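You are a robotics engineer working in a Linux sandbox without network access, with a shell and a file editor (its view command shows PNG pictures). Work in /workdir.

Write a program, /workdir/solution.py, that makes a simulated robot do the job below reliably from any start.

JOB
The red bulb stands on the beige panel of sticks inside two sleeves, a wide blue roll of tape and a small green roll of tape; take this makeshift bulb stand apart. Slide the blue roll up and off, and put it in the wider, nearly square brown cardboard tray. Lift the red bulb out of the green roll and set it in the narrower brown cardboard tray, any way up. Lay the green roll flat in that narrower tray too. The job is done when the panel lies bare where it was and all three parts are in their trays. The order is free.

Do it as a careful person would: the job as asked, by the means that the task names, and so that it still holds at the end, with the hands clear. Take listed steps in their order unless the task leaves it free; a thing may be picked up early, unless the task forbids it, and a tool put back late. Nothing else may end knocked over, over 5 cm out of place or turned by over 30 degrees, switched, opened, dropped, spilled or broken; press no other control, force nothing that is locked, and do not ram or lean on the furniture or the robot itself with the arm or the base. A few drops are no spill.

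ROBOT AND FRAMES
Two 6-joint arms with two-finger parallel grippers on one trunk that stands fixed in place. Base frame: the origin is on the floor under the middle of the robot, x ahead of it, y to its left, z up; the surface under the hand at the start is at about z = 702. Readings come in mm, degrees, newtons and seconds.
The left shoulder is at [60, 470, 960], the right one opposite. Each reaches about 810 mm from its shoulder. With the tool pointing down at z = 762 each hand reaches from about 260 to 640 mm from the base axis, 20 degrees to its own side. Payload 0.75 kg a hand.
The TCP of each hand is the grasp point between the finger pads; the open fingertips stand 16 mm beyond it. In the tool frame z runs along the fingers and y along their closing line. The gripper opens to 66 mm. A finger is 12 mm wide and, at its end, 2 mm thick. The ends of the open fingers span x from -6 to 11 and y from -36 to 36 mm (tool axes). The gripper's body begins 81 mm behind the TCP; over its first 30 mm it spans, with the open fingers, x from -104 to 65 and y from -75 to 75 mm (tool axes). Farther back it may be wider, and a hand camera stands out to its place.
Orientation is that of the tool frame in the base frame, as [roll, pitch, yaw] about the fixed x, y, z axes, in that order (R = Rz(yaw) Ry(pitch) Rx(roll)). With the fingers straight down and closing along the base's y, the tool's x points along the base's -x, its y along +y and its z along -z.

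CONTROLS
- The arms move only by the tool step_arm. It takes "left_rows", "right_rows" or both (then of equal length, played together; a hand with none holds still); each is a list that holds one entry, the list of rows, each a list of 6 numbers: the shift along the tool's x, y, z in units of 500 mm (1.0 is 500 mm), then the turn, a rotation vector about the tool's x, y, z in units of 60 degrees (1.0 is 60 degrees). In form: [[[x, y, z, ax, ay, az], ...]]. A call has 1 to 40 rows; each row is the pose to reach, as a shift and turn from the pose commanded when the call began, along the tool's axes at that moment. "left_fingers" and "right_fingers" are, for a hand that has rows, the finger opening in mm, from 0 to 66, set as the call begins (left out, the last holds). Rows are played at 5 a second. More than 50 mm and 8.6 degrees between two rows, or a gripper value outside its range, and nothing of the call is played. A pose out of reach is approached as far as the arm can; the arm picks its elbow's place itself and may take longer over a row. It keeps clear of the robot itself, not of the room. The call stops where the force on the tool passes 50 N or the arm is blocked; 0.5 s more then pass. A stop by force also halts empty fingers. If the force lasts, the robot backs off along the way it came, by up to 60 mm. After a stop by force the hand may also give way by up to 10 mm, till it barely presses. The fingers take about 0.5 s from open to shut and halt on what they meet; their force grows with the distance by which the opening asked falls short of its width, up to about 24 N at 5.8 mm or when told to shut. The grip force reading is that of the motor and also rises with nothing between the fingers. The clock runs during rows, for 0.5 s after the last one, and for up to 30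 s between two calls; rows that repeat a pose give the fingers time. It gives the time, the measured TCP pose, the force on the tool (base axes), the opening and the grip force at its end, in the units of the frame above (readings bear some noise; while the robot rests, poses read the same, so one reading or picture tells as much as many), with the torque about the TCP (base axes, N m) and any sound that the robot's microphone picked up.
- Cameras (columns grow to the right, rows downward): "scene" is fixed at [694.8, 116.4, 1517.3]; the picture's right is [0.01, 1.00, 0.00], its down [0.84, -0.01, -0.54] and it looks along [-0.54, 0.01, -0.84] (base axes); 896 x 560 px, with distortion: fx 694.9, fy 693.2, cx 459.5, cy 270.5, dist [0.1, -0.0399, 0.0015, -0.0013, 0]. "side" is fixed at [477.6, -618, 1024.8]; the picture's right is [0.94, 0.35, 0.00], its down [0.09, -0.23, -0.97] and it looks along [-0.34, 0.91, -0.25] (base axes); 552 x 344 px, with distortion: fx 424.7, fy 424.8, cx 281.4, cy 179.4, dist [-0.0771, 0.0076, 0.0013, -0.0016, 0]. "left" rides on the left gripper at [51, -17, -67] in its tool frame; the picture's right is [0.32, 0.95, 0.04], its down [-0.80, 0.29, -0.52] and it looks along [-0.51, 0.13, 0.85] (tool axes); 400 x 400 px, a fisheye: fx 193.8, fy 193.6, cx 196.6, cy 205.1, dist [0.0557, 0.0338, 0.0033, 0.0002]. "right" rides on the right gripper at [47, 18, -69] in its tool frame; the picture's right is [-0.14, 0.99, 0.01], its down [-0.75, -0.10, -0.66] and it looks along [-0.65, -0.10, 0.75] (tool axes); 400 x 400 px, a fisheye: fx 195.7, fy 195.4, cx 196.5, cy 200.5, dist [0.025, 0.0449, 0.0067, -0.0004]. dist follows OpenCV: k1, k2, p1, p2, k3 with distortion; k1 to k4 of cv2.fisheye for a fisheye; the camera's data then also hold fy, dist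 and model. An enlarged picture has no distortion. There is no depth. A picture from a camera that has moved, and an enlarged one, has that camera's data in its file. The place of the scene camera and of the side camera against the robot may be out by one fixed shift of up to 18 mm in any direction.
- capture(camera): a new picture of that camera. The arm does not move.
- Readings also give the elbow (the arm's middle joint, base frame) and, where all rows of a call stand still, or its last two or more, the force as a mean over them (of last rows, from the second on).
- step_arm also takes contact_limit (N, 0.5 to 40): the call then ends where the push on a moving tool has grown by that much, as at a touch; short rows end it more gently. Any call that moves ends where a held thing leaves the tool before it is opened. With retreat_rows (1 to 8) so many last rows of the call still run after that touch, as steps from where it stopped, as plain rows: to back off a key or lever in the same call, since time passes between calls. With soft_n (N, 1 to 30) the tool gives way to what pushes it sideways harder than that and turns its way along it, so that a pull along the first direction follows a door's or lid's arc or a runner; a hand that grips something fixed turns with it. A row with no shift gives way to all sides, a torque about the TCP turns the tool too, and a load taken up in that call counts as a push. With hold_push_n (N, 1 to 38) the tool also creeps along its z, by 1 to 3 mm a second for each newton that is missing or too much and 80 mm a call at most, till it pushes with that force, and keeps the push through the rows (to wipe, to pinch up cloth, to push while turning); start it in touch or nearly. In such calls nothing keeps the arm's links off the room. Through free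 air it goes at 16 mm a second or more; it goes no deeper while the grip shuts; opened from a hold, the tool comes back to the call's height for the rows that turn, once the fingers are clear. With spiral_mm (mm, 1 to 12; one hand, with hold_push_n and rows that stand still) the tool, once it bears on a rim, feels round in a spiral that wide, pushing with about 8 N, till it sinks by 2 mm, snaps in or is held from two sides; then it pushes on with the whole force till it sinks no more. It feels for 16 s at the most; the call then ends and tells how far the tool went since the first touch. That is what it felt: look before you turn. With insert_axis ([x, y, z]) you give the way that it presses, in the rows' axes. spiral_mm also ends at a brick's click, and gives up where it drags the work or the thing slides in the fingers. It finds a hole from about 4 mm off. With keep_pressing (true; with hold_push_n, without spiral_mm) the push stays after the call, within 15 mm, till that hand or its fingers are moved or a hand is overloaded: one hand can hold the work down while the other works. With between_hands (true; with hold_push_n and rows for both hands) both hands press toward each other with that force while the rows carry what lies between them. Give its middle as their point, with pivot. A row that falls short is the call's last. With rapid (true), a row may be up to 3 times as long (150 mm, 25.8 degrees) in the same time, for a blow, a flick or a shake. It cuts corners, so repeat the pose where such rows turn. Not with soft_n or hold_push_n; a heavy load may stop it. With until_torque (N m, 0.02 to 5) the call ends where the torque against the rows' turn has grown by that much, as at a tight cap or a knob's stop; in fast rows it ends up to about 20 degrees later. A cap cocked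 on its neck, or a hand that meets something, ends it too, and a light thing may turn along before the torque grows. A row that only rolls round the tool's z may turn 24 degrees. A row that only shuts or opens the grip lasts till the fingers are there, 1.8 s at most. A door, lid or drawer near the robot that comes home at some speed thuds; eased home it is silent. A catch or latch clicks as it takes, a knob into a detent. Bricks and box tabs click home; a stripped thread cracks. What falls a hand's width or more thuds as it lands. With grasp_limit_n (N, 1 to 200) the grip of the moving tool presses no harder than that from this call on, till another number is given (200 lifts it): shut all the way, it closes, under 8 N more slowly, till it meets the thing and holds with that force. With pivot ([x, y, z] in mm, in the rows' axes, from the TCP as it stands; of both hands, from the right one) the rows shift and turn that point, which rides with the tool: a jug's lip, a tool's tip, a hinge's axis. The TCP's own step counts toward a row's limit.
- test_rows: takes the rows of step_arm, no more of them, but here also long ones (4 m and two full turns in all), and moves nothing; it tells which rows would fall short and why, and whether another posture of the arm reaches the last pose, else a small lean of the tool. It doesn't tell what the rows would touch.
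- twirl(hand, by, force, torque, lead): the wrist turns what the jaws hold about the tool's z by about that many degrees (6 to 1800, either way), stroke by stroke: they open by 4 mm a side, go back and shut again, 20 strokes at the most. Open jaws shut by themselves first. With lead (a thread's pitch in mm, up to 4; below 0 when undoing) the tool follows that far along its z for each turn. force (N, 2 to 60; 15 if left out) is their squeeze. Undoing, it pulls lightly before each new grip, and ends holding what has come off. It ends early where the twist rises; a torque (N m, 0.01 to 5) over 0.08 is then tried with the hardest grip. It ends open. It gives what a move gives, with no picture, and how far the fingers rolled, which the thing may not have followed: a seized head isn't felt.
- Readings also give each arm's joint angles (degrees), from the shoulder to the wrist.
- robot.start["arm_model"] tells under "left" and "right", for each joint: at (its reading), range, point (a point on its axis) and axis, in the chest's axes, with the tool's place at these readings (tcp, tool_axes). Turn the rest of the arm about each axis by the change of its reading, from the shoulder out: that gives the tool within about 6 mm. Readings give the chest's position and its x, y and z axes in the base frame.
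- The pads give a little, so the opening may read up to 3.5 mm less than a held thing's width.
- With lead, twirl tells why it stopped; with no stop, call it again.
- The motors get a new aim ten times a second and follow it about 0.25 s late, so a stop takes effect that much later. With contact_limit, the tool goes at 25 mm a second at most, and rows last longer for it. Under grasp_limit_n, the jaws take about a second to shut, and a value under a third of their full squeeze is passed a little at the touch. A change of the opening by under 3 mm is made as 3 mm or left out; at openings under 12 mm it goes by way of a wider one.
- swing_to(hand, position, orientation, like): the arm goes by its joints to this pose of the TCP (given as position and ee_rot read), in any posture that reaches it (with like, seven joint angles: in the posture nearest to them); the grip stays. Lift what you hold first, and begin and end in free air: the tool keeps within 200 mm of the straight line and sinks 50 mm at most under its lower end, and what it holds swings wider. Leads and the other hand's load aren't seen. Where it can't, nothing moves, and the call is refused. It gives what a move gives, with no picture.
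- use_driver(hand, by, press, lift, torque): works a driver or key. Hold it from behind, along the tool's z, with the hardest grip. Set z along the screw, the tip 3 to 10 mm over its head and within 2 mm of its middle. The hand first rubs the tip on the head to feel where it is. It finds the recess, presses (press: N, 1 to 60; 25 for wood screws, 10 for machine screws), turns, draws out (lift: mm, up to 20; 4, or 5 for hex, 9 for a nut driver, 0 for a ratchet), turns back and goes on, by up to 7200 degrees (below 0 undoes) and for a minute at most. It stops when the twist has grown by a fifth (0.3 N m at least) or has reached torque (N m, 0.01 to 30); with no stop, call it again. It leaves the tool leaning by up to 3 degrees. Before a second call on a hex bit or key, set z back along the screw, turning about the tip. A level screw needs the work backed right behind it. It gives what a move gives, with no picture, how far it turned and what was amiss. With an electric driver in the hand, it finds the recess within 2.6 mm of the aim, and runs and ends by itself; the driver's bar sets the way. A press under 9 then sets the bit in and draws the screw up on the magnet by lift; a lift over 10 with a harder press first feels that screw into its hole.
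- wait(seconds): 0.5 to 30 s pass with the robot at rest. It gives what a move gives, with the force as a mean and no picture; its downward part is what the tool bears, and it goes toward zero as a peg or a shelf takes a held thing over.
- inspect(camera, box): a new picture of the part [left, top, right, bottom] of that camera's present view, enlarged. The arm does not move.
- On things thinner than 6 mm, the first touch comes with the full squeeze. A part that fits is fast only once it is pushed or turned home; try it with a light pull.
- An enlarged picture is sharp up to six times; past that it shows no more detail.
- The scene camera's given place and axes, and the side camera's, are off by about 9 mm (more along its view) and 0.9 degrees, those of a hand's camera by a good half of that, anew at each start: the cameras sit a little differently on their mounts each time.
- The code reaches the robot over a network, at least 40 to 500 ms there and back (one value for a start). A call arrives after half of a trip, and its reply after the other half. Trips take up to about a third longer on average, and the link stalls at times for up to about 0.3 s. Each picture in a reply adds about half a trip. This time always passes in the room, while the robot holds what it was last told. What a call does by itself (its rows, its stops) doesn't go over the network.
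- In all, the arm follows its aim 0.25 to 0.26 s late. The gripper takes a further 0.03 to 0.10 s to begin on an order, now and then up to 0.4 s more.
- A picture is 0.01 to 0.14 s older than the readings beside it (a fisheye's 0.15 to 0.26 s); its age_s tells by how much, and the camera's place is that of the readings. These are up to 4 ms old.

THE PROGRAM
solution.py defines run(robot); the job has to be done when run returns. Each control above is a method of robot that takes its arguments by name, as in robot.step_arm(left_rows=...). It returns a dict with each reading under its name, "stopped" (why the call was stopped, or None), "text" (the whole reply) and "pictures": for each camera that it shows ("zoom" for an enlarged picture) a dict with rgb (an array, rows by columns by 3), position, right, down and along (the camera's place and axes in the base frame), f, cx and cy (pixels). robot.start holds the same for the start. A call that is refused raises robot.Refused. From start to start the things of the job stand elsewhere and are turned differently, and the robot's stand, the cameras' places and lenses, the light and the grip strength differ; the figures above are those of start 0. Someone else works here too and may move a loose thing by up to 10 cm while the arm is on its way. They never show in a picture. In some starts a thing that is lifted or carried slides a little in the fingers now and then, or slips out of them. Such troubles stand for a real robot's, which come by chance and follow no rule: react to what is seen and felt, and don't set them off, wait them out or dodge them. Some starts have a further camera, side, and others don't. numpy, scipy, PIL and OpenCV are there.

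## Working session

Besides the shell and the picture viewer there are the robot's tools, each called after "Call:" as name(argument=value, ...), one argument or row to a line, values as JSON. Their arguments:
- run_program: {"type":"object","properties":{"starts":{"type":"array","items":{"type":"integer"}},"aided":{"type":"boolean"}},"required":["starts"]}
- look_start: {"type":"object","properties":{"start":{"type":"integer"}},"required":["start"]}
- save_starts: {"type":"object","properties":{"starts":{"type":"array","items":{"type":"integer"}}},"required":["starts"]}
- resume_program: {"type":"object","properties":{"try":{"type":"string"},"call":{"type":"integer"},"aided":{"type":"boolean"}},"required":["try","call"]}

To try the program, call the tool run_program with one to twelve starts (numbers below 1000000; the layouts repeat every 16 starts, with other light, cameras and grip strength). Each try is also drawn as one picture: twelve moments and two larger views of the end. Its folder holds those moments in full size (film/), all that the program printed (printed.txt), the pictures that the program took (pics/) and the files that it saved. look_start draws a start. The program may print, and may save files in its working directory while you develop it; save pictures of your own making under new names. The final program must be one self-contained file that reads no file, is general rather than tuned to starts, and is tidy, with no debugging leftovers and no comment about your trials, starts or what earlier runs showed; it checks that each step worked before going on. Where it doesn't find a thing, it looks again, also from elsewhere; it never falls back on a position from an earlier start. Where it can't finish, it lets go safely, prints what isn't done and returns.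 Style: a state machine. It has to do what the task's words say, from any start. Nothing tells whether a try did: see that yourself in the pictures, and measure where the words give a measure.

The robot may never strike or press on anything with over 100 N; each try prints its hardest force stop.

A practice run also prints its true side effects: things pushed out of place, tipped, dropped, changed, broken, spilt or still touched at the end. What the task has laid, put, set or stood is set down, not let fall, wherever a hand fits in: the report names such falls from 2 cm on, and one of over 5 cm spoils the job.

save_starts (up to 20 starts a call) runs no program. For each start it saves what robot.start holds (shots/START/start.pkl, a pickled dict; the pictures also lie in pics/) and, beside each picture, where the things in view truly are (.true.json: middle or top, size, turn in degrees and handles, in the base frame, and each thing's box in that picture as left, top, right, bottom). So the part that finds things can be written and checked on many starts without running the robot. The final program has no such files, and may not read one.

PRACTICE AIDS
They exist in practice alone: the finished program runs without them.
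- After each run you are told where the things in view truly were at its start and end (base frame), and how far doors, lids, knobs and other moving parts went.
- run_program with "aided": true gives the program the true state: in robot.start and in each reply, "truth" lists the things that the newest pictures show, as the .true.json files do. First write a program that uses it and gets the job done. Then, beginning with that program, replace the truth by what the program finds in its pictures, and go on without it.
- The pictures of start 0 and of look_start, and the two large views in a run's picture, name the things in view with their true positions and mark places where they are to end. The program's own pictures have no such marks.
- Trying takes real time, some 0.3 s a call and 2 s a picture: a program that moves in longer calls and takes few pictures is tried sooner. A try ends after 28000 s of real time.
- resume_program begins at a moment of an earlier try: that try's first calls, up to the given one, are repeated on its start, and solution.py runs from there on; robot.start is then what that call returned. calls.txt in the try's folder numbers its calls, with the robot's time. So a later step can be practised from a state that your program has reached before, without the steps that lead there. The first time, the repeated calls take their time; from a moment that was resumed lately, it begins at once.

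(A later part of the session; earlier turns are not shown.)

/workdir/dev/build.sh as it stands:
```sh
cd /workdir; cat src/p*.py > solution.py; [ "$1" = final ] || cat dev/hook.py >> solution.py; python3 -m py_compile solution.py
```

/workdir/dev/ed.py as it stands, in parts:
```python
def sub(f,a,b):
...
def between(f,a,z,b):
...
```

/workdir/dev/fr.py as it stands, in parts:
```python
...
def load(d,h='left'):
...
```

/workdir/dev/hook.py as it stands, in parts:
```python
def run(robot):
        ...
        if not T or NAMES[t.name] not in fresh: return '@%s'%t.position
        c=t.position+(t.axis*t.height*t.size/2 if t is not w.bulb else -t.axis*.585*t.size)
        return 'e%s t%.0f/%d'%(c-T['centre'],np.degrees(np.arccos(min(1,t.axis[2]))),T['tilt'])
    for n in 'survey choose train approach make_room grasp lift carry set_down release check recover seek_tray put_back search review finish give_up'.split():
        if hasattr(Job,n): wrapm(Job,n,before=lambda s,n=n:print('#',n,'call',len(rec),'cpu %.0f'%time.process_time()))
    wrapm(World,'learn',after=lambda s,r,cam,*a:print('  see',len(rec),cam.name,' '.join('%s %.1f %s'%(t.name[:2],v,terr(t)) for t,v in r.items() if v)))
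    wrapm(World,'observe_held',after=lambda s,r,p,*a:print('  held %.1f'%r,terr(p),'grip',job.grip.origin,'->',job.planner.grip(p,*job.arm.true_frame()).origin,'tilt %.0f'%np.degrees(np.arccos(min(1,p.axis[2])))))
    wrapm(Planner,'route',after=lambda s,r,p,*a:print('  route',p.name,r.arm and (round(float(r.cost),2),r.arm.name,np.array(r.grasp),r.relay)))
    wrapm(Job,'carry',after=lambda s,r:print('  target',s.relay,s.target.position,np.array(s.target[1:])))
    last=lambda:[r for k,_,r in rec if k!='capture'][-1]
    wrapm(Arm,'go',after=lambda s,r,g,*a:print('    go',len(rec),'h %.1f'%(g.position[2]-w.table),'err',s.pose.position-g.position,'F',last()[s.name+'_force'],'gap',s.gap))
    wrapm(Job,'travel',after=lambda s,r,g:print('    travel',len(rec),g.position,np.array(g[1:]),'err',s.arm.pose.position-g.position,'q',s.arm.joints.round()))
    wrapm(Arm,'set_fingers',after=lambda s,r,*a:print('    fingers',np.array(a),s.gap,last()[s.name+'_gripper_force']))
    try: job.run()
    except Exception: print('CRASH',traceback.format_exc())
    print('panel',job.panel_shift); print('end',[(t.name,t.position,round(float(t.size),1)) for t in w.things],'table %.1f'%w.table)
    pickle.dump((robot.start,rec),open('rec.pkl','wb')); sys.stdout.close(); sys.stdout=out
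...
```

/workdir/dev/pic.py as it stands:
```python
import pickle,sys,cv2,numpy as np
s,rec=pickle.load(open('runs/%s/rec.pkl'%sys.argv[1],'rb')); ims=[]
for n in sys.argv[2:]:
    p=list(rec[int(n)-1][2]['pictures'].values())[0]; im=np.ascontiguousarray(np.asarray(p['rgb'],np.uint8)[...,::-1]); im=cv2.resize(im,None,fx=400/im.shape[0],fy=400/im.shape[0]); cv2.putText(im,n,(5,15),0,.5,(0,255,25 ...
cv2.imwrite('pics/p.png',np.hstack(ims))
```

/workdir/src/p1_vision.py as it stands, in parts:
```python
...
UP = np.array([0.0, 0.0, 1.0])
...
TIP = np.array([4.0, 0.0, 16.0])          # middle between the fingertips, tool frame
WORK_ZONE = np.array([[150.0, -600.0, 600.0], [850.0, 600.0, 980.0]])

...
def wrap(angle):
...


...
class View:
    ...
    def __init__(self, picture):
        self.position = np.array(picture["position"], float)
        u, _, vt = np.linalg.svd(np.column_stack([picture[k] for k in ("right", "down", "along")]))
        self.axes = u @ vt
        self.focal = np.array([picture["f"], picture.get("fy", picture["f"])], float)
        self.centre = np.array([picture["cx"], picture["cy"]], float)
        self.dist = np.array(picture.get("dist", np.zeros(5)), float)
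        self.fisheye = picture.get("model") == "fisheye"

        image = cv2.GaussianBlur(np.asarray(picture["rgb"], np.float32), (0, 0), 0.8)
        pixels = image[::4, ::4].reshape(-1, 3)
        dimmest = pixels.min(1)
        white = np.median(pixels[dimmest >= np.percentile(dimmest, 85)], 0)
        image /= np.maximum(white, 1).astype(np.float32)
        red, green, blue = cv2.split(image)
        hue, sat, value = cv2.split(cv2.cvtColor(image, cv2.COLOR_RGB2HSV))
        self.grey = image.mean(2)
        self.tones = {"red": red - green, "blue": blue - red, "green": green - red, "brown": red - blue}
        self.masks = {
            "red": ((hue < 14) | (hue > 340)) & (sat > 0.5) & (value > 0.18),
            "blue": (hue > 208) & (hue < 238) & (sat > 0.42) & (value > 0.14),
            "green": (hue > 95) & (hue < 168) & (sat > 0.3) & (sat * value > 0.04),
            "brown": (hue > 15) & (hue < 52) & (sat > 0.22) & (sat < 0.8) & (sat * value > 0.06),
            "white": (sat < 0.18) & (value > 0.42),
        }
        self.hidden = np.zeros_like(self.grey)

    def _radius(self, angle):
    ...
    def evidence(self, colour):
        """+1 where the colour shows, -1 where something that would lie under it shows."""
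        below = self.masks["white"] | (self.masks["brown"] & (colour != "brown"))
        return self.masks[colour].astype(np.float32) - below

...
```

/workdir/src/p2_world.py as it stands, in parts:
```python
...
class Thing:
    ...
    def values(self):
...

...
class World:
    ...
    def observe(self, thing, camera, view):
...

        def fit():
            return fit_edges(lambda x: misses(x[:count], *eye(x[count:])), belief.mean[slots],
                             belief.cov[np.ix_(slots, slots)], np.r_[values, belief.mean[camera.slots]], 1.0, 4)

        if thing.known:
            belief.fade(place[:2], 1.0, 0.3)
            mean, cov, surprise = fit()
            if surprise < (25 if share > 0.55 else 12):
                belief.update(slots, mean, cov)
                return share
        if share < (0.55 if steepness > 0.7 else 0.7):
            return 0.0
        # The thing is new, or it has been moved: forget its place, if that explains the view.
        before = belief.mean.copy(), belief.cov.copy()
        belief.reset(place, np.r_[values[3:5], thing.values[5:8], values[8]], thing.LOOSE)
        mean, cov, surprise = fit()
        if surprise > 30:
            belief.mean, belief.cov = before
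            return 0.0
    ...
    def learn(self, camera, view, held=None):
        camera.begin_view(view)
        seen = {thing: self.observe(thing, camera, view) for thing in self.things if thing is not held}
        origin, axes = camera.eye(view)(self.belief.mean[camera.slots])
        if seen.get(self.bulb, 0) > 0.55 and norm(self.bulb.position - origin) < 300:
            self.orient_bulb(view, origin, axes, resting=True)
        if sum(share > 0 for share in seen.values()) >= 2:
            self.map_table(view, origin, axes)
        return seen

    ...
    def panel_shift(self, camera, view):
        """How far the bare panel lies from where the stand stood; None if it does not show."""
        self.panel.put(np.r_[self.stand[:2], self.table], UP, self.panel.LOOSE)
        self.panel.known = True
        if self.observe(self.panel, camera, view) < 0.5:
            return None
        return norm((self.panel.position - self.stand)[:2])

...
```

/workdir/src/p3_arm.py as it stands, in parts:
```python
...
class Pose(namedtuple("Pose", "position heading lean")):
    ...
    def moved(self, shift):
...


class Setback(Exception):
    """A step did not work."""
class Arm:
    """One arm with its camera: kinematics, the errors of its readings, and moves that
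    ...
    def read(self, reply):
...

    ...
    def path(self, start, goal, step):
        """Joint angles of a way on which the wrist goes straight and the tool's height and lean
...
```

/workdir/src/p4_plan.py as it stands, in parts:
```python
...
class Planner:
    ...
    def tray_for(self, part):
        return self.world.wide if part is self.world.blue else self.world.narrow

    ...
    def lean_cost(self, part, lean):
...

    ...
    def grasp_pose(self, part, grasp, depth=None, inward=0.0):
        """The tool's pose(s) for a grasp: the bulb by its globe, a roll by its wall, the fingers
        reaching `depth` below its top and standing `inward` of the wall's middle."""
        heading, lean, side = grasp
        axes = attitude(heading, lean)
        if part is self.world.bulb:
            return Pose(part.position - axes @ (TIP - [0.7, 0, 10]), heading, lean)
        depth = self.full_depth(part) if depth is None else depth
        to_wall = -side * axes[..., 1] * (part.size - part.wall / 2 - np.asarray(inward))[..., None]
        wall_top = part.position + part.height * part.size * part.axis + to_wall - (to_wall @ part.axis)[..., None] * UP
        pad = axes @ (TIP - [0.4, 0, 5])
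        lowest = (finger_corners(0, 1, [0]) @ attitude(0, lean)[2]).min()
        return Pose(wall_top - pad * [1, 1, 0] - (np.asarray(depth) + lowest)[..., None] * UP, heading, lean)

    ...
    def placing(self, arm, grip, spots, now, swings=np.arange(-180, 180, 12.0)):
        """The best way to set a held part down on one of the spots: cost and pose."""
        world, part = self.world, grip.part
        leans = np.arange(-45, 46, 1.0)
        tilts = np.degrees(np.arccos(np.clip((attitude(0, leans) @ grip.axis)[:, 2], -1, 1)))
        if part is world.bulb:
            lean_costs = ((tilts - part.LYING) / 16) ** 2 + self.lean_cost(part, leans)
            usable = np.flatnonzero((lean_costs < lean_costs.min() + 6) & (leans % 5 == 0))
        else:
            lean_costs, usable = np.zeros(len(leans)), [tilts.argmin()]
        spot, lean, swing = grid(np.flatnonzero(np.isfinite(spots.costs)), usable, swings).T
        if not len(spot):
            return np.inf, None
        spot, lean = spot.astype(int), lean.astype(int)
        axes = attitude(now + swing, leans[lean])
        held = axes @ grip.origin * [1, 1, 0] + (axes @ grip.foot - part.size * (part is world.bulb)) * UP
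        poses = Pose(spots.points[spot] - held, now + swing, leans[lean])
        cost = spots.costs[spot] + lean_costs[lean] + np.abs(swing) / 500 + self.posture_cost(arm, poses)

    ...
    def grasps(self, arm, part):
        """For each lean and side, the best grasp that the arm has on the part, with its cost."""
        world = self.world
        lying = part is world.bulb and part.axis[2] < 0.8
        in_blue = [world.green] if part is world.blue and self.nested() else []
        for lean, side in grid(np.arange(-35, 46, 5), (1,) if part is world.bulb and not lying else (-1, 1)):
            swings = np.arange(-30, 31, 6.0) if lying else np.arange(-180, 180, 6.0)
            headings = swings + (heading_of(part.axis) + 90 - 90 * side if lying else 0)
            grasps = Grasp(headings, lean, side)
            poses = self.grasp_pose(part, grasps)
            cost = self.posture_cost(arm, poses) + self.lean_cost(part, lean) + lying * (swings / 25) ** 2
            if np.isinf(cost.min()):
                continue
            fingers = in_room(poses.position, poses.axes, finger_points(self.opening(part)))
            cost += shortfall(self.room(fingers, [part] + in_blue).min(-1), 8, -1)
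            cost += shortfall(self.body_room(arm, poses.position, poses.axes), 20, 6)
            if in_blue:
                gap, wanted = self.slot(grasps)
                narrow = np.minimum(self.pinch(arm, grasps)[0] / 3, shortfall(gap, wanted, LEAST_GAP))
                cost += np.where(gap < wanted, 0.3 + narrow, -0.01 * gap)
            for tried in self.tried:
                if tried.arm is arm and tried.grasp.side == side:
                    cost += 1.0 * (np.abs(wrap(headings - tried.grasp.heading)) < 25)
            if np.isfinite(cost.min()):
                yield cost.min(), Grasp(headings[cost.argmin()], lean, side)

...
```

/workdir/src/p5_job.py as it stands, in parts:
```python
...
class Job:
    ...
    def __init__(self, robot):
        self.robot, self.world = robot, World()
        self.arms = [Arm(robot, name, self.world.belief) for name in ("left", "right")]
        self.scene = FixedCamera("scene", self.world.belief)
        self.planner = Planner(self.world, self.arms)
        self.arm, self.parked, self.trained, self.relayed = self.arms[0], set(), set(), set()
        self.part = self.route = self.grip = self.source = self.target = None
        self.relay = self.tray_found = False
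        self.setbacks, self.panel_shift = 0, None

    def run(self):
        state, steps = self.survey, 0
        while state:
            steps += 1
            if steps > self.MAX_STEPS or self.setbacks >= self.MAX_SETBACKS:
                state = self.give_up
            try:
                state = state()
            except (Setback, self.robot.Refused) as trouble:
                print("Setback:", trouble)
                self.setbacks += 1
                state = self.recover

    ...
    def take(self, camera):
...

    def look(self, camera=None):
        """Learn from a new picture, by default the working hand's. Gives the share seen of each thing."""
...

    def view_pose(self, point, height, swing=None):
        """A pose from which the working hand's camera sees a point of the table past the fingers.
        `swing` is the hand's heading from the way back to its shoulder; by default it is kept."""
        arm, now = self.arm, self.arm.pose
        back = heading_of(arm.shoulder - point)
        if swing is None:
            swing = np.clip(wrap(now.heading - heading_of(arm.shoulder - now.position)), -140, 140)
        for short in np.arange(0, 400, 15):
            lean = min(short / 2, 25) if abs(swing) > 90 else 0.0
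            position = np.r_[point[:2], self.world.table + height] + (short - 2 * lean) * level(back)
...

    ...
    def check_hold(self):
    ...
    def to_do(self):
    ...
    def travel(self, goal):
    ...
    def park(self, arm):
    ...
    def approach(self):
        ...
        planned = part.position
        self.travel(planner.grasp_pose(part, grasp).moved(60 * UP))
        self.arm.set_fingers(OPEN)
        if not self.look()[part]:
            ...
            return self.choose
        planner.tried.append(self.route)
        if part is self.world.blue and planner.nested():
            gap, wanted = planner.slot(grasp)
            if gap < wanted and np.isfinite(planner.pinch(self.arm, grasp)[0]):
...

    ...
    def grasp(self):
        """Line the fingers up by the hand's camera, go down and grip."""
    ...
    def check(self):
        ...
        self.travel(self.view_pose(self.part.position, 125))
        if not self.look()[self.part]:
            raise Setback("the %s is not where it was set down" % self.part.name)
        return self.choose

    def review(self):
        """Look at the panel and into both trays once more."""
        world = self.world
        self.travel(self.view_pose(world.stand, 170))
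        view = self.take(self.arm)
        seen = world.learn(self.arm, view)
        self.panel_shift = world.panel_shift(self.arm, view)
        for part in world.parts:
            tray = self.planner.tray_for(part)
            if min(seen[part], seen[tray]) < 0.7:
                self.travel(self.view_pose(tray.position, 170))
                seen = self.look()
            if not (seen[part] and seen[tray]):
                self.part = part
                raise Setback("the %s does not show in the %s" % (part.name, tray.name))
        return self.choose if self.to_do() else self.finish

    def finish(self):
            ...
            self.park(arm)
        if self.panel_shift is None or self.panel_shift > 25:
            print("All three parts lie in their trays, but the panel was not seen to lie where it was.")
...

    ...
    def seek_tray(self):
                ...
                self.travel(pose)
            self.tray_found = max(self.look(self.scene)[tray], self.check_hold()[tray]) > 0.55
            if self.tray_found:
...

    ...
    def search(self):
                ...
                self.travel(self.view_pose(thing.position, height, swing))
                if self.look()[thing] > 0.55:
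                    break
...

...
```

```bash
cd /workdir && cat > /tmp/e.py <<'EOF'
import sys; sys.path.insert(0,'dev')
from ed import *
sub(1,'''        image /= np.maximum''','''        glare = np.clip((image.max(2) - 225) / 25, 0, 1)      # where the picture clips, colours pale and shift
        image /= np.maximum''')
between(1,'''            "red": ((hue''','''        }
        self.hidden''','''            "red": ((hue < 14) | (hue > 340)) & (sat > 0.5 - 0.22 * glare) & (value > 0.18),
            "blue": (hue > 208 - 30 * glare) & (hue < 238) & (sat > 0.42 - 0.3 * glare) & (value > 0.14),
            "green": (hue > 95) & (hue < 168) & (sat > 0.3 - 0.18 * glare) & (sat * value > 0.04),
            "brown": ((hue > 15) & (hue < 52 + 10 * glare) & (sat > 0.22 - 0.1 * glare) & (sat < 0.8)
                      & (sat * value > 0.06)),
            "white": (sat < 0.18 - 0.07 * glare) & (value > 0.42),
''')
sub(4,"pad = axes @ (TIP - [0.4, 0, 5])","pad = axes @ (TIP - [1.3, 0, 5 + abs(lean) / 3])")
sub(4,'''                if tried.arm is arm and tried.grasp.side == side:
                    cost += 1.0 * (np.abs(wrap(headings - tried.grasp.heading)) < 25)
''','''                alike = (tried.grasp.side == side) & (np.abs(wrap(headings - tried.grasp.heading)) < 25)
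                cost += (tried.arm is arm) * (0.6 + alike)
''')
between(4,'''        if part is world.bulb:
            lean_costs =''','''        spot, lean, swing =''','''        if part is world.bulb:
            lean_costs = ((tilts - part.LYING) / 16) ** 2 + self.lean_cost(part, leans)
        else:
            lean_costs = ((leans - leans[tilts.argmin()]) / 4.5) ** 2
        usable = np.flatnonzero((lean_costs < lean_costs.min() + 6) & ((leans - leans[lean_costs.argmin()]) % 5 == 0))
''')
sub(5,'''        self.travel(planner.grasp_pose(part, grasp).moved(60 * UP))
''','''        planner.tried.append(self.route)
        self.travel(planner.grasp_pose(part, grasp).moved(60 * UP))
''')
sub(5,'''        planner.tried.append(self.route)
        if part is self.world.blue''','''        if part is self.world.blue''')
EOF
python3 /tmp/e.py; cat dev/ed.py; sed -i "s/wrapm(Job,'carry',after=lambda s,r:print/wrapm(Job,'carry',after=lambda s,r:s.target and print/" dev/hook.py; grep -n -A12 'self.masks = {' src/p1_vision.py; grep -n -B6 -A3 'usable = ' src/p4_plan.py
cat > dev/mask.py <<'EOF'
import sys,pickle,glob,numpy as np,cv2
g={}; exec(open('src/p1_vision.py').read(),g)
s,rec=pickle.load(open('runs/%s/rec.pkl'%sys.argv[1],'rb')); ims=[]
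for n in sys.argv[2:]:
    p=list(rec[int(n)-1][2]['pictures'].values())[0]; v=g['View'](p); im=np.asarray(p['rgb'],np.uint8)[...,::-1]; m=np.zeros_like(im)
    for k,c in dict(white=(200,200,200),brown=(0,120,200),red=(0,0,255),blue=(255,0,0),green=(0,200,0)).items(): m[v.masks[k]]=c
    ims.append(cv2.resize(np.vstack([im,m]),None,fx=400/im.shape[0],fy=400/im.shape[0]))
cv2.imwrite('pics/m.png',np.hstack(ims))
EOF
python3 dev/mask.py 018_start43 7 62 70
```

```text
def sub(f,a,b):
    import glob; f=glob.glob('/workdir/src/p%d*.py'%f)[0]
    s=open(f).read(); assert s.count(a)==1,(a,s.count(a)); open(f,'w').write(s.replace(a,b))
def between(f,a,z,b):
    import glob; f=glob.glob('/workdir/src/p%d*.py'%f)[0]
    s=open(f).read(); assert s.count(a)==1,(a,s.count(a)); i=s.index(a); j=s.index(z,i) if z else len(s); open(f,'w').write(s[:i]+b+s[j:])
117:        self.masks = {
118-            "red": ((hue < 14) | (hue > 340)) & (sat > 0.5 - 0.22 * glare) & (value > 0.18),
119-            "blue": (hue > 208 - 30 * glare) & (hue < 238) & (sat > 0.42 - 0.3 * glare) & (value > 0.14),
120-            "green": (hue > 95) & (hue < 168) & (sat > 0.3 - 0.18 * glare) & (sat * value > 0.04),
121-            "brown": ((hue > 15) & (hue < 52 + 10 * glare) & (sat > 0.22 - 0.1 * glare) & (sat < 0.8)
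122-                      & (sat * value > 0.06)),
123-            "white": (sat < 0.18 - 0.07 * glare) & (value > 0.42),
124-        }
125-        self.hidden = np.zeros_like(self.grey)
126-
127-    def _radius(self, angle):
128-        """Distance from the picture's centre, in focal lengths, of a ray at this angle."""
129-        if self.fisheye:
187-        leans = np.arange(-45, 46, 1.0)
188-        tilts = np.degrees(np.arccos(np.clip((attitude(0, leans) @ grip.axis)[:, 2], -1, 1)))
189-        if part is world.bulb:
190-            lean_costs = ((tilts - part.LYING) / 16) ** 2 + self.lean_cost(part, leans)
191-        else:
192-            lean_costs = ((leans - leans[tilts.argmin()]) / 4.5) ** 2
193:        usable = np.flatnonzero((lean_costs < lean_costs.min() + 6) & ((leans - leans[lean_costs.argmin()]) % 5 == 0))
194-        spot, lean, swing = grid(np.flatnonzero(np.isfinite(spots.costs)), usable, swings).T
195-        if not len(spot):
196-            return np.inf, None
```

View /workdir/pics/m.png

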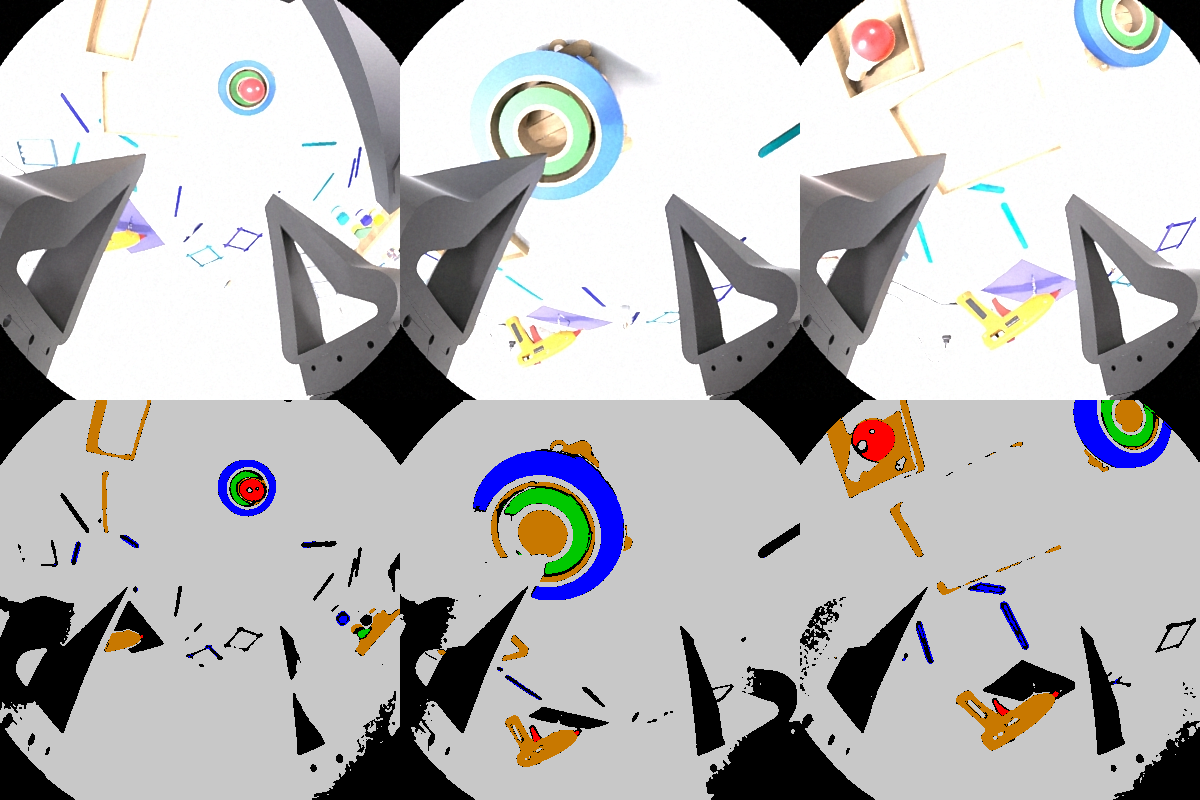

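```bash
cd /workdir && cat > /tmp/e.py <<'EOF'
import sys; sys.path.insert(0,'dev')
from ed import *
sub(1,"return self.masks[colour].astype(np.float32) - below","return (self.masks[colour].astype(np.float32) - below) * (1 - self.hidden)")
sub(5,'''    def view_pose(self''','''    def sight(self, thing):
        """The share of a thing that the hand's camera sees or, if that is little, the fixed one."""
        share = self.look()[thing]
        return share if share > WELL_SEEN else max(share, self.look(self.scene)[thing])

    def view_pose(self''')
sub(1,'''WORK_ZONE =''','''WELL_SEEN = 0.55                          # the share of an outline that leaves no doubt about a thing
WORK_ZONE =''')
sub(2,"25 if share > 0.55 else 12","25 if share > WELL_SEEN else 12")
sub(2,"(0.55 if steepness","(WELL_SEEN if steepness")
sub(2,"seen.get(self.bulb, 0) > 0.55","seen.get(self.bulb, 0) > WELL_SEEN")
sub(5,"self.check_hold()[tray]) > 0.55","self.check_hold()[tray]) > WELL_SEEN")
sub(5,'''        if not self.look()[self.part]:
            raise Setback("the %s is not where it was set down"''','''        if not self.sight(self.part):
            raise Setback("the %s is not where it was set down"''')
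between(5,'''        """Look at the panel and into both trays once more."""''','''        return self.choose if self.to_do() else self.finish''','''        """Look at the panel and into both trays once more."""
        world = self.world
        self.park(self.arm)
        views = [(self.scene, self.take(self.scene))]
        for point in (world.stand, (world.wide.position + world.narrow.position) / 2):
            self.travel(self.view_pose(point, 180))
            views.append((self.arm, self.take(self.arm)))
        seen = {thing for view in views for thing, share in world.learn(*view).items() if share}
        self.panel_shift = min(world.panel_shift(*view) for view in views)
        for part in world.parts:
            tray = self.planner.tray_for(part)
            if not {part, tray} <= seen:
                self.part = part
                raise Setback("the %s does not show in the %s" % (part.name, tray.name))
''')
sub(2,"stood; None if it does not show","stood; endless if it does not show")
sub(2,'''camera, view) < 0.5:
            return None''','''camera, view) < 0.5:
            return np.inf''')
sub(5,"if self.panel_shift is None or self.panel_shift > 25","if self.panel_shift > 25")
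sub(5,"self.setbacks, self.panel_shift = 0, None","self.setbacks, self.panel_shift = 0, np.inf")
sub(5,"if self.look()[thing] > 0.55:","if self.sight(thing) > WELL_SEEN:")
sub(5,'''            try:
                state = state()
            except (Setback, self.robot.Refused) as trouble:''','''            try:
                state = state()
            except self.troubles as trouble:''')
sub(5,"except (Setback, self.robot.Refused) as trouble:","except self.troubles as trouble:")
sub(5,'''        self.arms = [Arm(''','''        self.troubles = (Setback, robot.Refused, np.linalg.LinAlgError)
        self.arms = [Arm(''')
EOF
python3 /tmp/e.py; sh dev/build.sh
```

```text
(no output)
```

Call:
run_program(
  starts=[43,60],
  aided=true,
)

```text
start 43: the program ran to its end; ended at 404 s after 232 calls; force stops 0; side effects: none; picture: runs/019_start43/film.png
truly, at the start (base frame, mm): masking tape middle [327.0, 144.0, 722.0], turned -104.0 degrees; stick tray middle [487.0, 36.0, 715.0], turned -51.0 degrees; red night bulb middle [327.0, 144.0, 743.0], turned -161.0 degrees; bulb tray top [395.0, -104.0, 711.0], turned -152.0 degrees; insulating tape middle [327.0, 144.0, 720.0], turned -115.0 degrees; bulb tray middle [395.0, -104.0, 717.0], turned -152.0 degrees; stick panel middle [327.0, 144.0, 709.0], turned -51.0 degrees; popsicle stick middle [596.0, -61.0, 708.0], turned 73.0 degrees; popsicle stick middle [567.0, 39.0, 708.0], turned -84.0 degrees; popsicle stick middle [254.0, 357.0, 708.0], turned -36.0 degrees; stick offcut middle [403.0, 405.0, 708.0], turned -17.0 degrees; hot glue stick middle [721.0, -110.0, 716.0], turned -52.0 degrees; popsicle stick middle [693.0, -7.0, 708.0], turned 15.0 degrees; hot glue stick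 middle [734.0, -101.0, 716.0], turned -50.0 degrees; popsicle stick middle [607.0, 248.0, 708.0], turned -144.0 degrees; refill tray middle [741.0, -96.0, 715.0], turned -51.0 degrees
truly, at the end (base frame, mm): masking tape middle [489.0, 34.0, 723.0], turned -110.0 degrees; stick tray middle [497.0, 25.0, 715.0], turned -52.0 degrees; red night bulb middle [357.0, -125.0, 729.0], turned 179.0 degrees; bulb tray top [394.0, -106.0, 711.0], turned -152.0 degrees; insulating tape middle [423.0, -89.0, 720.0], turned -55.0 degrees; stick offcut middle [403.0, 405.0, 708.0], turned -17.0 degrees; popsicle stick middle [294.0, 488.0, 708.0], turned 27.0 degrees; paint pot lid middle [286.0, 615.0, 755.0], turned -38.0 degrees; popsicle stick middle [254.0, 357.0, 708.0], turned -36.0 degrees; paint pot middle [286.0, 615.0, 732.0], turned -38.0 degrees; popsicle stick middle [199.0, 514.0, 708.0], turned 62.0 degrees; popsicle stick middle [170.0, 494.0, 708.0], turned 66.0 degrees; popsicle stick middle [148.0, 540.0, 708.0], turned 47.0 degrees; square stick frame middle [575.0, 488.0, 709.0], turned -69.0 degrees; top right small parts cabinet drawer middle [542.0, 728.0, 856.0], slid to 0.0 (shut 0.0, open 101.0); paint pot lid middle [208.0, 718.0, 755.0], turned -45.0 degrees
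truly, parts that move: top right small parts cabinet drawer slides from 0 (shut) to 101 (open) mm: 0 at the start, 0 to 0 on the way, 0 at the end; wire stand turns from 0 (shut) to 50 (open) degrees: 0 at the start, 0 to 0 on the way, 0 at the end; glue gun trigger turns from 0 (shut) to 20 (open) degrees: -0 at the start, -0 to -0 on the way, -0 at the end; glue gun switch turns from -10 (shut) to 10 (open) degrees: 10 at the start, 10 to 10 on the way, 10 at the end
Setback: the fingers are held up | Done: the panel lies bare where it was, and all three parts lie in the

start 60: the program ran to its end; ended at 395 s after 180 calls; force stops 0; side effects: none; picture: runs/019_start60/film.png
truly, at the start (base frame, mm): masking tape middle [527.0, 140.0, 707.0], turned 71.0 degrees; stick tray middle [570.0, -48.0, 700.0], turned -94.0 degrees; red night bulb middle [527.0, 140.0, 728.0], turned 148.0 degrees; bulb tray top [400.0, -6.0, 696.0], turned 107.0 degrees; insulating tape middle [527.0, 140.0, 704.0], turned 117.0 degrees; bulb tray middle [400.0, -6.0, 702.0], turned 107.0 degrees; stick panel middle [527.0, 140.0, 694.0], turned -94.0 degrees; popsicle stick middle [617.0, -203.0, 693.0], turned -11.0 degrees; popsicle stick middle [639.0, -45.0, 693.0], turned -174.0 degrees
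truly, at the end (base frame, mm): masking tape middle [571.0, -63.0, 709.0], turned 16.0 degrees; stick tray middle [572.0, -50.0, 700.0], turned -95.0 degrees; red night bulb middle [407.0, -48.0, 714.0], turned 58.0 degrees; bulb tray top [400.0, -6.0, 696.0], turned 107.0 degrees; insulating tape middle [387.0, 25.0, 704.0], turned 68.0 degrees; wooden peg middle [590.0, -467.0, 697.0], turned -82.0 degrees; beige peg jaw middle [598.0, -463.0, 697.0], turned to -0.0 degrees (shut 0.0, open 19.0); wooden peg middle [631.0, -477.0, 697.0], turned -102.0 degrees
truly, parts that move: beige peg jaw turns from 0 (shut) to 19 (open) degrees: -0 at the start, -0 to -0 on the way, -0 at the end
Done: the panel lies bare where it was, and all three parts lie in the
```

```bash
cd /workdir && python3 dev/ev.py 019; grep 'see\|held\|route\|Setb' runs/019_start43/log.txt | cut -c1-190
```

```text
019_start43 232 blue(-12,0) z4 t1 green(-33,-1) z4 t0 bulb(41,0) z-11 t77 panel [2. 1. 0.] 97:release:wide[ 1 -5  0] 115:grasp:wide[2 6 0] 127:set_down:wide[ 3 -2  0] 128:release:wide[-1 -5  0] 147:grasp:wide[2 3 0] 160:release:wide[-1 -5  0] 184:recover:panel[-1  4  0]
019_start60 180 blue(13,0) z4 t1 green(33,3) z4 t0 bulb(-42,5) z-14 t76 panel [-2.  0.  0.] 
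  see 10 scene bl 0.9 e[-17.5   3.1  -6.5] t0/0 re 1.0 e[-17.7   2.8  -5.6] t0/0 gr 0.6 e[-17.    2.8  -6.6] t0/0 wi 1.0 e[-12.7   0.1  -8.7] t0/1 na 1.0 e[-14.7  -4.6  -6.7] t0/0
  see 10 left bl 1.0 e[-10.4  -1.2 -15.3] t0/0 re 1.0 e[-10.2  -1.3 -14. ] t0/0 gr 0.4 e[-10.4  -1.4 -15.5] t0/0 na 0.7 e[ -6.4  -7.6 -15.4] t0/0
  see 10 left bl 1.0 e[ -7.1   2.4 -10.5] t0/0 re 1.0 e[-7.3  2.7 -9.3] t0/0 gr 0.6 e[ -7.    2.4 -10.4] t0/0
  see 10 left bl 1.0 e[-7.2  0.  -8.6] t0/0 re 0.9 e[-7.5  0.1 -7.7] t0/0 gr 0.6 e[-6.8  0.1 -8.3] t0/0 na 0.6 e[-3.8 -2.1 -8.4] t0/0
  see 10 scene bl 0.9 e[-7.4  0.3 -8.8] t0/0 re 1.0 e[-7.6  0.  -8.1] t0/0 gr 0.6 e[-7.   0.2 -8.6] t0/0 wi 1.0 e[ -5.5   0.  -10.6] t1/1 na 1.0 e[-4.6 -2.  -8.6] t0/0
  route red bulb (2.03, 'right', array([84., 45.,  1.]), False)
  see 18 right bl 0.8 e[-6.3  2.3 -5.6] t0/0 re 0.9 e[-6.2  1.8 -4.9] t0/0 gr 0.7 e[-6.3  2.  -5.5] t0/0 wi 0.3 e[-4.2  2.5 -6.9] t0/1
  see 18 right bl 0.7 e[-6.7  3.3 -4.1] t0/0 re 1.0 e[-6.4  3.  -3.4] t0/0 gr 0.7 e[-6.7  3.  -4. ] t0/0 wi 0.5 e[-4.7  3.9 -5.1] t0/1 na 0.6 e[-4.6  2.4 -4.3] t0/0
  see 18 right bl 0.9 e[-5.7  3.3 -4.2] t0/0 re 0.9 e[-5.7  2.9 -3.5] t0/0 gr 0.8 e[-5.8  3.2 -4.1] t0/0 wi 0.4 e[-3.5  3.7 -5. ] t0/1 na 1.0 e[-2.8  2.2 -4.3] t0/0
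  route red bulb (2.08, 'right', array([84., 45.,  1.]), False)
  see 21 right bl 1.0 e[-5.9  3.5 -4. ] t0/0 re 1.0 e[-5.8  3.  -3.2] t0/0 gr 0.7 e[-5.7  3.2 -3.9] t0/0
  see 23 right bl 1.0 e[-6.   3.5 -3.6] t0/0 re 1.0 e[-5.9  3.2 -3. ] t0/0 gr 0.6 e[-5.8  3.4 -3.6] t0/0
  see 26 right bl 0.9 e[-5.9  3.3 -3.9] t0/0 re 1.0 e[-5.9  3.  -3.2] t0/0 gr 0.6 e[-5.7  3.2 -3.9] t0/0
  see 28 right bl 0.9 e[-6.   3.3 -3.7] t0/0 re 1.0 e[-6.1  3.1 -3.1] t0/0 gr 0.6 e[-5.9  3.3 -3.8] t0/0
  see 36 right bl 0.5 e[-7.3  2.4 -3.7] t0/0
  held 0.7 e[-6.1  4.5 -4.6] t0/1 grip [5.3 0.  5.2] -> [ 4.4 -0.7  5.9] tilt 0
  see 38 right na 0.6 e[-3.3  3.6 -2.5] t0/0
  held 0.6 e[-2.1  5.1 -1.2] t68/67 grip [ 4.4 -0.7  5.9] -> [5.4 0.  4. ] tilt 68
  see 40 right na 0.6 e[-3.4  3.6 -2.2] t0/0
  held 0.7 e[-2.1  4.8 -0.6] t67/67 grip [5.4 0.  4. ] -> [5.1 0.  3.7] tilt 67
  see 48 right re 1.0 e[-2.8  6.6 -0.5] t78/77 na 0.8 e[-2.7  4.6 -3.1] t0/0
  see 50 right re 1.0 e[-3.2  5.2 -0.6] t78/77 na 1.0 e[-2.5  4.2 -2.2] t0/0
  route blue roll (0.59, 'left', array([-180.,   -5.,   -1.]), False)
  see 58 left bl 0.9 e[-6.7  2.3 -1.3] t0/0 re 0.8 e[-3.4  5.5  0.3] t78/77 gr 1.0 e[-6.5  2.  -1.3] t0/0
  see 58 left bl 1.0 e[-5.9  2.2 -0.2] t0/0 gr 1.0 e[-5.8  2.  -0.3] t0/0
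  see 58 left bl 1.0 e[-6.   2.  -0.4] t0/0 gr 1.0 e[-5.8  1.9 -0.5] t0/0
  route blue roll (0.57, 'left', array([-180.,   -5.,   -1.]), False)
  see 61 left bl 0.8 e[-4.7  2.3 -0.2] t0/0 gr 0.6 e[-4.4  2.  -0.3] t0/0
  see 63 left bl 0.9 e[-4.6  2.4  0. ] t0/0 gr 0.9 e[-4.4  2.3 -0.2] t0/0
  see 74 left bl 0.7 e[-3.9  3.1  0.2] t0/0 gr 0.8 e[-4.2  2.  -0.2] t0/0
  see 76 left bl 0.7 e[-4.1  3.   0.2] t0/0 gr 0.7 e[-4.3  1.9 -0.2] t0/0
  see 80 left bl 0.6 e[-4.6  2.7  0.1] t0/0
  see 88 left gr 0.6 e[-3.9  2.1 -0.5] t0/0
  held 0.6 e[-4.9  2.9  0.9] t1/0 grip [  4.6 -43.2  24. ] -> [  3.3 -40.7  23.2] tilt 1
  see 90 left 
  held 0.8 e[-3.2  2.7  2.9] t0/0 grip [  3.3 -40.7  23.2] -> [  3.1 -40.8  23.2] tilt 0
  see 91 scene re 1.0 e[-1.8  4.9  0.8] t78/77 gr 0.6 e[-3.6  2.6 -0.1] t0/0 wi 0.7 e[-3.7  4.9 -0.6] t0/1 na 1.0 e[-1.9  3.9  0.2] t0/0
  see 93 left wi 0.5 e[-2.9  4.4 -0.2] t0/1
  held 0.5 e[-1.3  4.   6.2] t1/0 grip [  3.1 -40.8  23.2] -> [  3.3 -40.7  23.5] tilt 1
  see 101 left bl 0.6 e[-1.3  3.4  5.5] t1/1
  see 103 left bl 0.8 e[-1.5  3.8  5.5] t1/1 wi 0.8 e[ 0.5  3.8 -0.4] t1/1
  route blue roll (0.31, 'left', array([ 0., 10.,  1.]), False)
  see 106 left bl 0.9 e[-2.2  3.1  4.9] t0/1 wi 0.7 e[-3.6  0.6 -0.6] t1/1
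  see 108 left bl 0.9 e[-1.6  2.8  4.4] t1/1 gr 0.5 e[-3.3  3.   0.4] t0/0 wi 0.7 e[-2.5  0.1 -0.5] t2/1
  see 111 left bl 0.8 e[-1.6  2.7  4.3] t1/1 wi 0.7 e[-2.3  0.2 -0.3] t2/1
  see 119 left 
  held 0.7 e[-1.6  2.9  4.4] t2/1 grip [-0.5 43.  22.4] -> [ 0.3 44.  21.3] tilt 2
  see 121 left 
  held 0.6 e[-2.2  2.7  4.3] t1/1 grip [ 0.3 44.  21.3] -> [-0.7 43.3 21.9] tilt 1
  see 122 scene re 1.0 e[-1.4  5.3  1.7] t78/77 wi 0.8 e[-3.2  4.6 -0.2] t1/1 na 1.0 e[-2.   4.   0.5] t0/0
  see 124 left 
  held 0.6 e[-1.9  2.9  3.5] t1/1 grip [-0.7 43.3 21.9] -> [-0.5 43.3 22.1] tilt 1
  see 132 left bl 0.9 e[-1.5  2.6  4.8] t1/1 gr 0.5 e[-5.3  2.5  0.2] t0/0 wi 0.7 e[-2.8 -0.6 -0.3] t1/1
  see 134 left bl 1.0 e[-1.9  1.7  4.4] t1/1 wi 0.8 e[-2.2  0.3 -0.1] t1/1
  route blue roll (0.42, 'left', array([-6., 15.,  1.]), False)
  see 137 left bl 0.9 e[-1.4  2.1  4.6] t0/1 gr 1.0 e[-6.2  2.6  0.3] t0/0 wi 0.8 e[-2.1  0.1  0.1] t1/1
  see 139 left bl 0.9 e[-1.2  2.   4.5] t0/1 gr 1.0 e[-6.5  2.5  0.2] t0/0 wi 0.7 e[-2.  -0.1  0.2] t1/1
  see 143 left bl 0.8 e[-1.1  2.1  4.4] t0/1 wi 0.8 e[-2.  -0.1  0.3] t1/1
  see 151 left 
  held 0.7 e[-1.1  2.1  4.7] t0/0 grip [-1.4 43.  22.4] -> [-2.  43.3 22.1] tilt 0
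  see 153 left 
  held 0.8 e[-1.3  2.8  4.3] t1/0 grip [-2.  43.3 22.1] -> [-2.1 43.5 22.7] tilt 1
  see 154 scene re 1.0 e[-1.6  5.5  1.7] t78/77 gr 0.3 e[-3.3  3.8  0.2] t0/0 wi 0.8 e[-3.   4.8  0.4] t1/1 na 1.0 e[-2.3  4.   0.6] t0/0
  see 156 left wi 0.6 e[-2.4  2.5 -0.3] t1/1
  held 0.7 e[-0.8  4.5  3.1] t1/1 grip [-2.1 43.5 22.7] -> [-2.2 43.5 22.5] tilt 1
  see 164 left bl 0.9 e[0.3 3.6 4. ] t1/1 gr 1.0 e[-3.2  3.2 -0.1] t0/0 wi 0.8 e[ 0.4  1.  -0.2] t1/1
  see 166 left bl 0.9 e[0.1 2.8 3.9] t1/1 wi 0.8 e[ 0.7  1.1 -0.3] t1/1
  route blue roll (0.52, 'left', array([-90.,  15.,  -1.]), False)
  see 170 left bl 0.9 e[-0.3  2.5  4. ] t1/1 gr 0.5 e[-3.4  3.2  0. ] t0/0 wi 0.8 e[1.2 1.8 0. ] t1/1
  route green roll (4.1, 'left', array([-180.,    0.,   -1.]), True)
  see 173 left gr 0.9 e[-2.7  2.9 -0.1] t0/0
  see 175 left gr 0.9 e[-2.7  2.8 -0.2] t0/0
  see 178 left gr 0.6 e[-2.5  2.9 -0.2] t0/0
Setback: the fingers are held up
  see 187 scene bl 1.0 e[0.2 3.5 3.8] t1/1 re 1.0 e[-1.   3.8  1.5] t78/77 gr 1.0 e[-2.8  2.2 -0.1] t0/0 wi 0.9 e[-1.6  2.5 -0.2] t1/1 na 1.0 e[-1.7  2.2  0.1] t0/0
  see 190 left bl 0.8 e[-1.5  3.3  2.2] t1/1 re 1.0 e[-2.1  2.3  0.4] t78/77 gr 1.0 e[-3.   2.9 -0.3] t0/0 wi 0.5 e[-1.1  2.3  0. ] t1/1 na 0.9 e[-0.7  1.9  0.3] t0/0
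  see 192 left gr 1.0 e[-3.   2.7 -0.5] t0/0
  route green roll (4.19, 'right', array([78., 30.,  1.]), False)
  see 196 right re 0.4 e[-2.1  2.5  1.1] t78/77 gr 0.8 e[-2.7  3.   0.3] t0/0
  see 198 right gr 0.8 e[-2.7  2.9  0.4] t0/0
  see 201 right gr 0.8 e[-2.7  2.9  0.4] t0/0
  see 203 right gr 0.8 e[-2.7  2.9  0.3] t0/0
  see 211 right 
  held 0.7 e[-2.8  2.6  0. ] t8/6 grip [-7.  21.5 16.9] -> [-5.4 22.  18.7] tilt 8
  see 213 right bl 0.4 e[-2.3  3.2  3.1] t1/1 re 1.0 e[-1.6  2.9  1.4] t78/77 wi 0.4 e[-0.8  2.2  1. ] t1/1 na 0.6 e[-0.8  2.1  1.2] t0/0
  held 0.8 e[-1.3  2.6 -0.4] t1/2 grip [-5.4 22.  18.7] -> [-5.4 21.8 18.1] tilt 1
  see 215 right re 1.0 e[-1.6  2.9  1.4] t78/77 wi 0.4 e[-1.   2.1  1. ] t1/1 na 0.7 e[-0.7  2.2  1.3] t0/0
  held 0.8 e[-1.2  2.8 -0.1] t1/1 grip [-5.4 21.8 18.1] -> [-5.1 21.4 18.1] tilt 1
  see 223 right bl 0.5 e[-2.   3.4  3. ] t1/1 re 1.0 e[-1.6  2.9  1.4] t78/77 gr 0.9 e[-1.2  2.6  0.5] t0/0 na 0.9 e[-0.7  2.1  1.3] t0/0
  see 225 right bl 0.4 e[-2.   3.5  3. ] t1/1 re 1.0 e[-1.7  2.9  1.5] t78/77 gr 1.0 e[-1.3  2.5  0.4] t0/0 wi 0.6 e[-0.5  2.1  1. ] t1/1 na 1.0 e[-0.8  2.1  1.3] t0/0
  see 231 scene bl 1.0 e[-1.2  3.5  2.7] t1/1 re 1.0 e[-1.7  2.9  1.5] t78/77 gr 1.0 e[-1.1  2.8  0.1] t0/0 wi 0.9 e[-1.   2.6  1.2] t1/1 na 1.0 e[-1.   2.   1.3] t0/0
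  see 231 right re 0.6 e[-1.9  2.7  1.4] t78/77 wi 0.7 e[-1.1  2.7  1.1] t1/1 na 0.7 e[-0.7  2.1  1.4] t0/0
  see 231 right bl 0.8 e[-2.4  2.9  2.3] t1/1 re 0.6 e[-1.2  3.1  1.3] t78/77 gr 1.0 e[-0.8  3.1  0.1] t0/0 wi 0.7 e[-0.8  2.6  1.1] t1/1 na 0.8 e[-0.7  2.7  1.3] t0/0
```

```bash
cd /workdir && grep -B12 -A4 'Setb' runs/019_start43/log.txt | cut -c1-190; python3 dev/ev.py -v 019_start43 | grep -o ' 1[78][0-9]:[a-z_]*:[a-z]*\[[^]]*\]' | tr -d '\n'; tail -1 runs/019_start43/log.txt; grep -A12 'see 93' runs/019_start43/log.txt | cut -c1-150; python3 - <<'EOF'
import pickle
s,rec=pickle.load(open('/workdir/runs/019_start43/rec.pkl','rb'))
for t in s['truth'][:6]: print(t['name'],t.get('size'))
EOF
python3 dev/pic.py 019_start43 175 178
```

```text
    fingers [66.] 65.5 0.1
  see 173 left gr 0.9 e[-2.7  2.9 -0.1] t0/0
# grasp call 173 cpu 23
    go 174 h 60.1 err [-0.2  1.2 -1.4] F [-9.1, 10.3, 5.7] gap 65.5
  see 175 left gr 0.9 e[-2.7  2.8 -0.2] t0/0
    fingers [24.5] 25.0 0.0
    go 177 h 44.1 err [-0.2  0.1 -1.2] F [-10.9, 9.4, 5.2] gap 25.0
  see 178 left gr 0.6 e[-2.5  2.9 -0.2] t0/0
    go 179 h 36.9 err [-1.1  0.4  0.4] F [2.6, -2.2, 5.1] gap 25.0
    go 180 h 29.8 err [-0.5  1.3 -1.4] F [-9.4, 7.7, 7.1] gap 25.0
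    go 181 h 23.6 err [ 1.8 -1.2  4.2] F [-8.4, 10.9, 15.6] gap 25.0
    go 182 h 23.6 err [ 2.3 -1.9  4.3] F [-0.1, 2.5, 18.4] gap 25.0
Setback: the fingers are held up
# recover call 182 cpu 23
    fingers [36.] 35.9 0.0
    go 185 h 39.8 err [ 0.2 -0.1 -0.3] F [10.0, -9.5, -11.2] gap 35.9
    go 186 h 75.0 err [-0.7  0.2 -0.5] F [-0.1, 1.2, -9.1] gap 35.9
 181:grasp:green[ 2 -3  0] 181:grasp:panel[ 2 -2  0] 184:recover:green[0 2 0] 184:recover:panel[-1  4  0]end [('blue roll', array([486.7,  36.9, 713.7]), 51.8), ('red bulb', array([ 356.8, -110.3,  732.8]), 20.3), ('green roll', array([422. , -85.9, 710.6]), 30.8), ('wide tray', array([496.2,  27.5, 709.6]), 78.1), ('narrow tray', array([ 393.1, -103.3,  708.3]), 76.1)] table 707.3
  see 93 left wi 0.5 e[-2.9  4.4 -0.2] t0/1
  held 0.5 e[-1.3  4.   6.2] t1/0 grip [  3.1 -40.8  23.2] -> [  3.3 -40.7  23.5] tilt 1
    go 94 h 37.9 err [-0.7  0.7 -1.1] F [0.4, 0.3, 4.0] gap 13.7
    go 95 h 30.9 err [ 1.  -1.4  3.1] F [-17.0, 16.4, 8.6] gap 13.7
    go 96 h 25.4 err [ 1.5 -1.6  7. ] F [0.3, -0.4, 11.2] gap 13.7
# release call 96 cpu 14
    fingers [24.7] 24.6 0.1
    go 98 h 44.3 err [-1.8  0.8 -1.9] F [9.1, -8.1, -8.5] gap 24.6
    go 99 h 87.3 err [-0.1  0.5 -2.2] F [-1.0, 2.3, -7.8] gap 24.6
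# check call 99 cpu 14
    fingers [66.] 65.9 0.0
  see 101 left bl 0.6 e[-1.3  3.4  5.5] t1/1
    travel 102 [481.6  66.3 832.8] [176.9   0. ] err [ 0.4  0.3 -0.1] q [-43.  59.  40.  -2.  80. -46.]
masking tape [103.0, 103.0, 23.0]
stick tray [157.0, 125.0, 13.0]
red night bulb [41.0, 41.0, 65.0]
bulb tray [147.0, 82.0]
insulating tape [61.0, 61.0, 19.0]
bulb tray [152.0, 88.0, 20.0]
```

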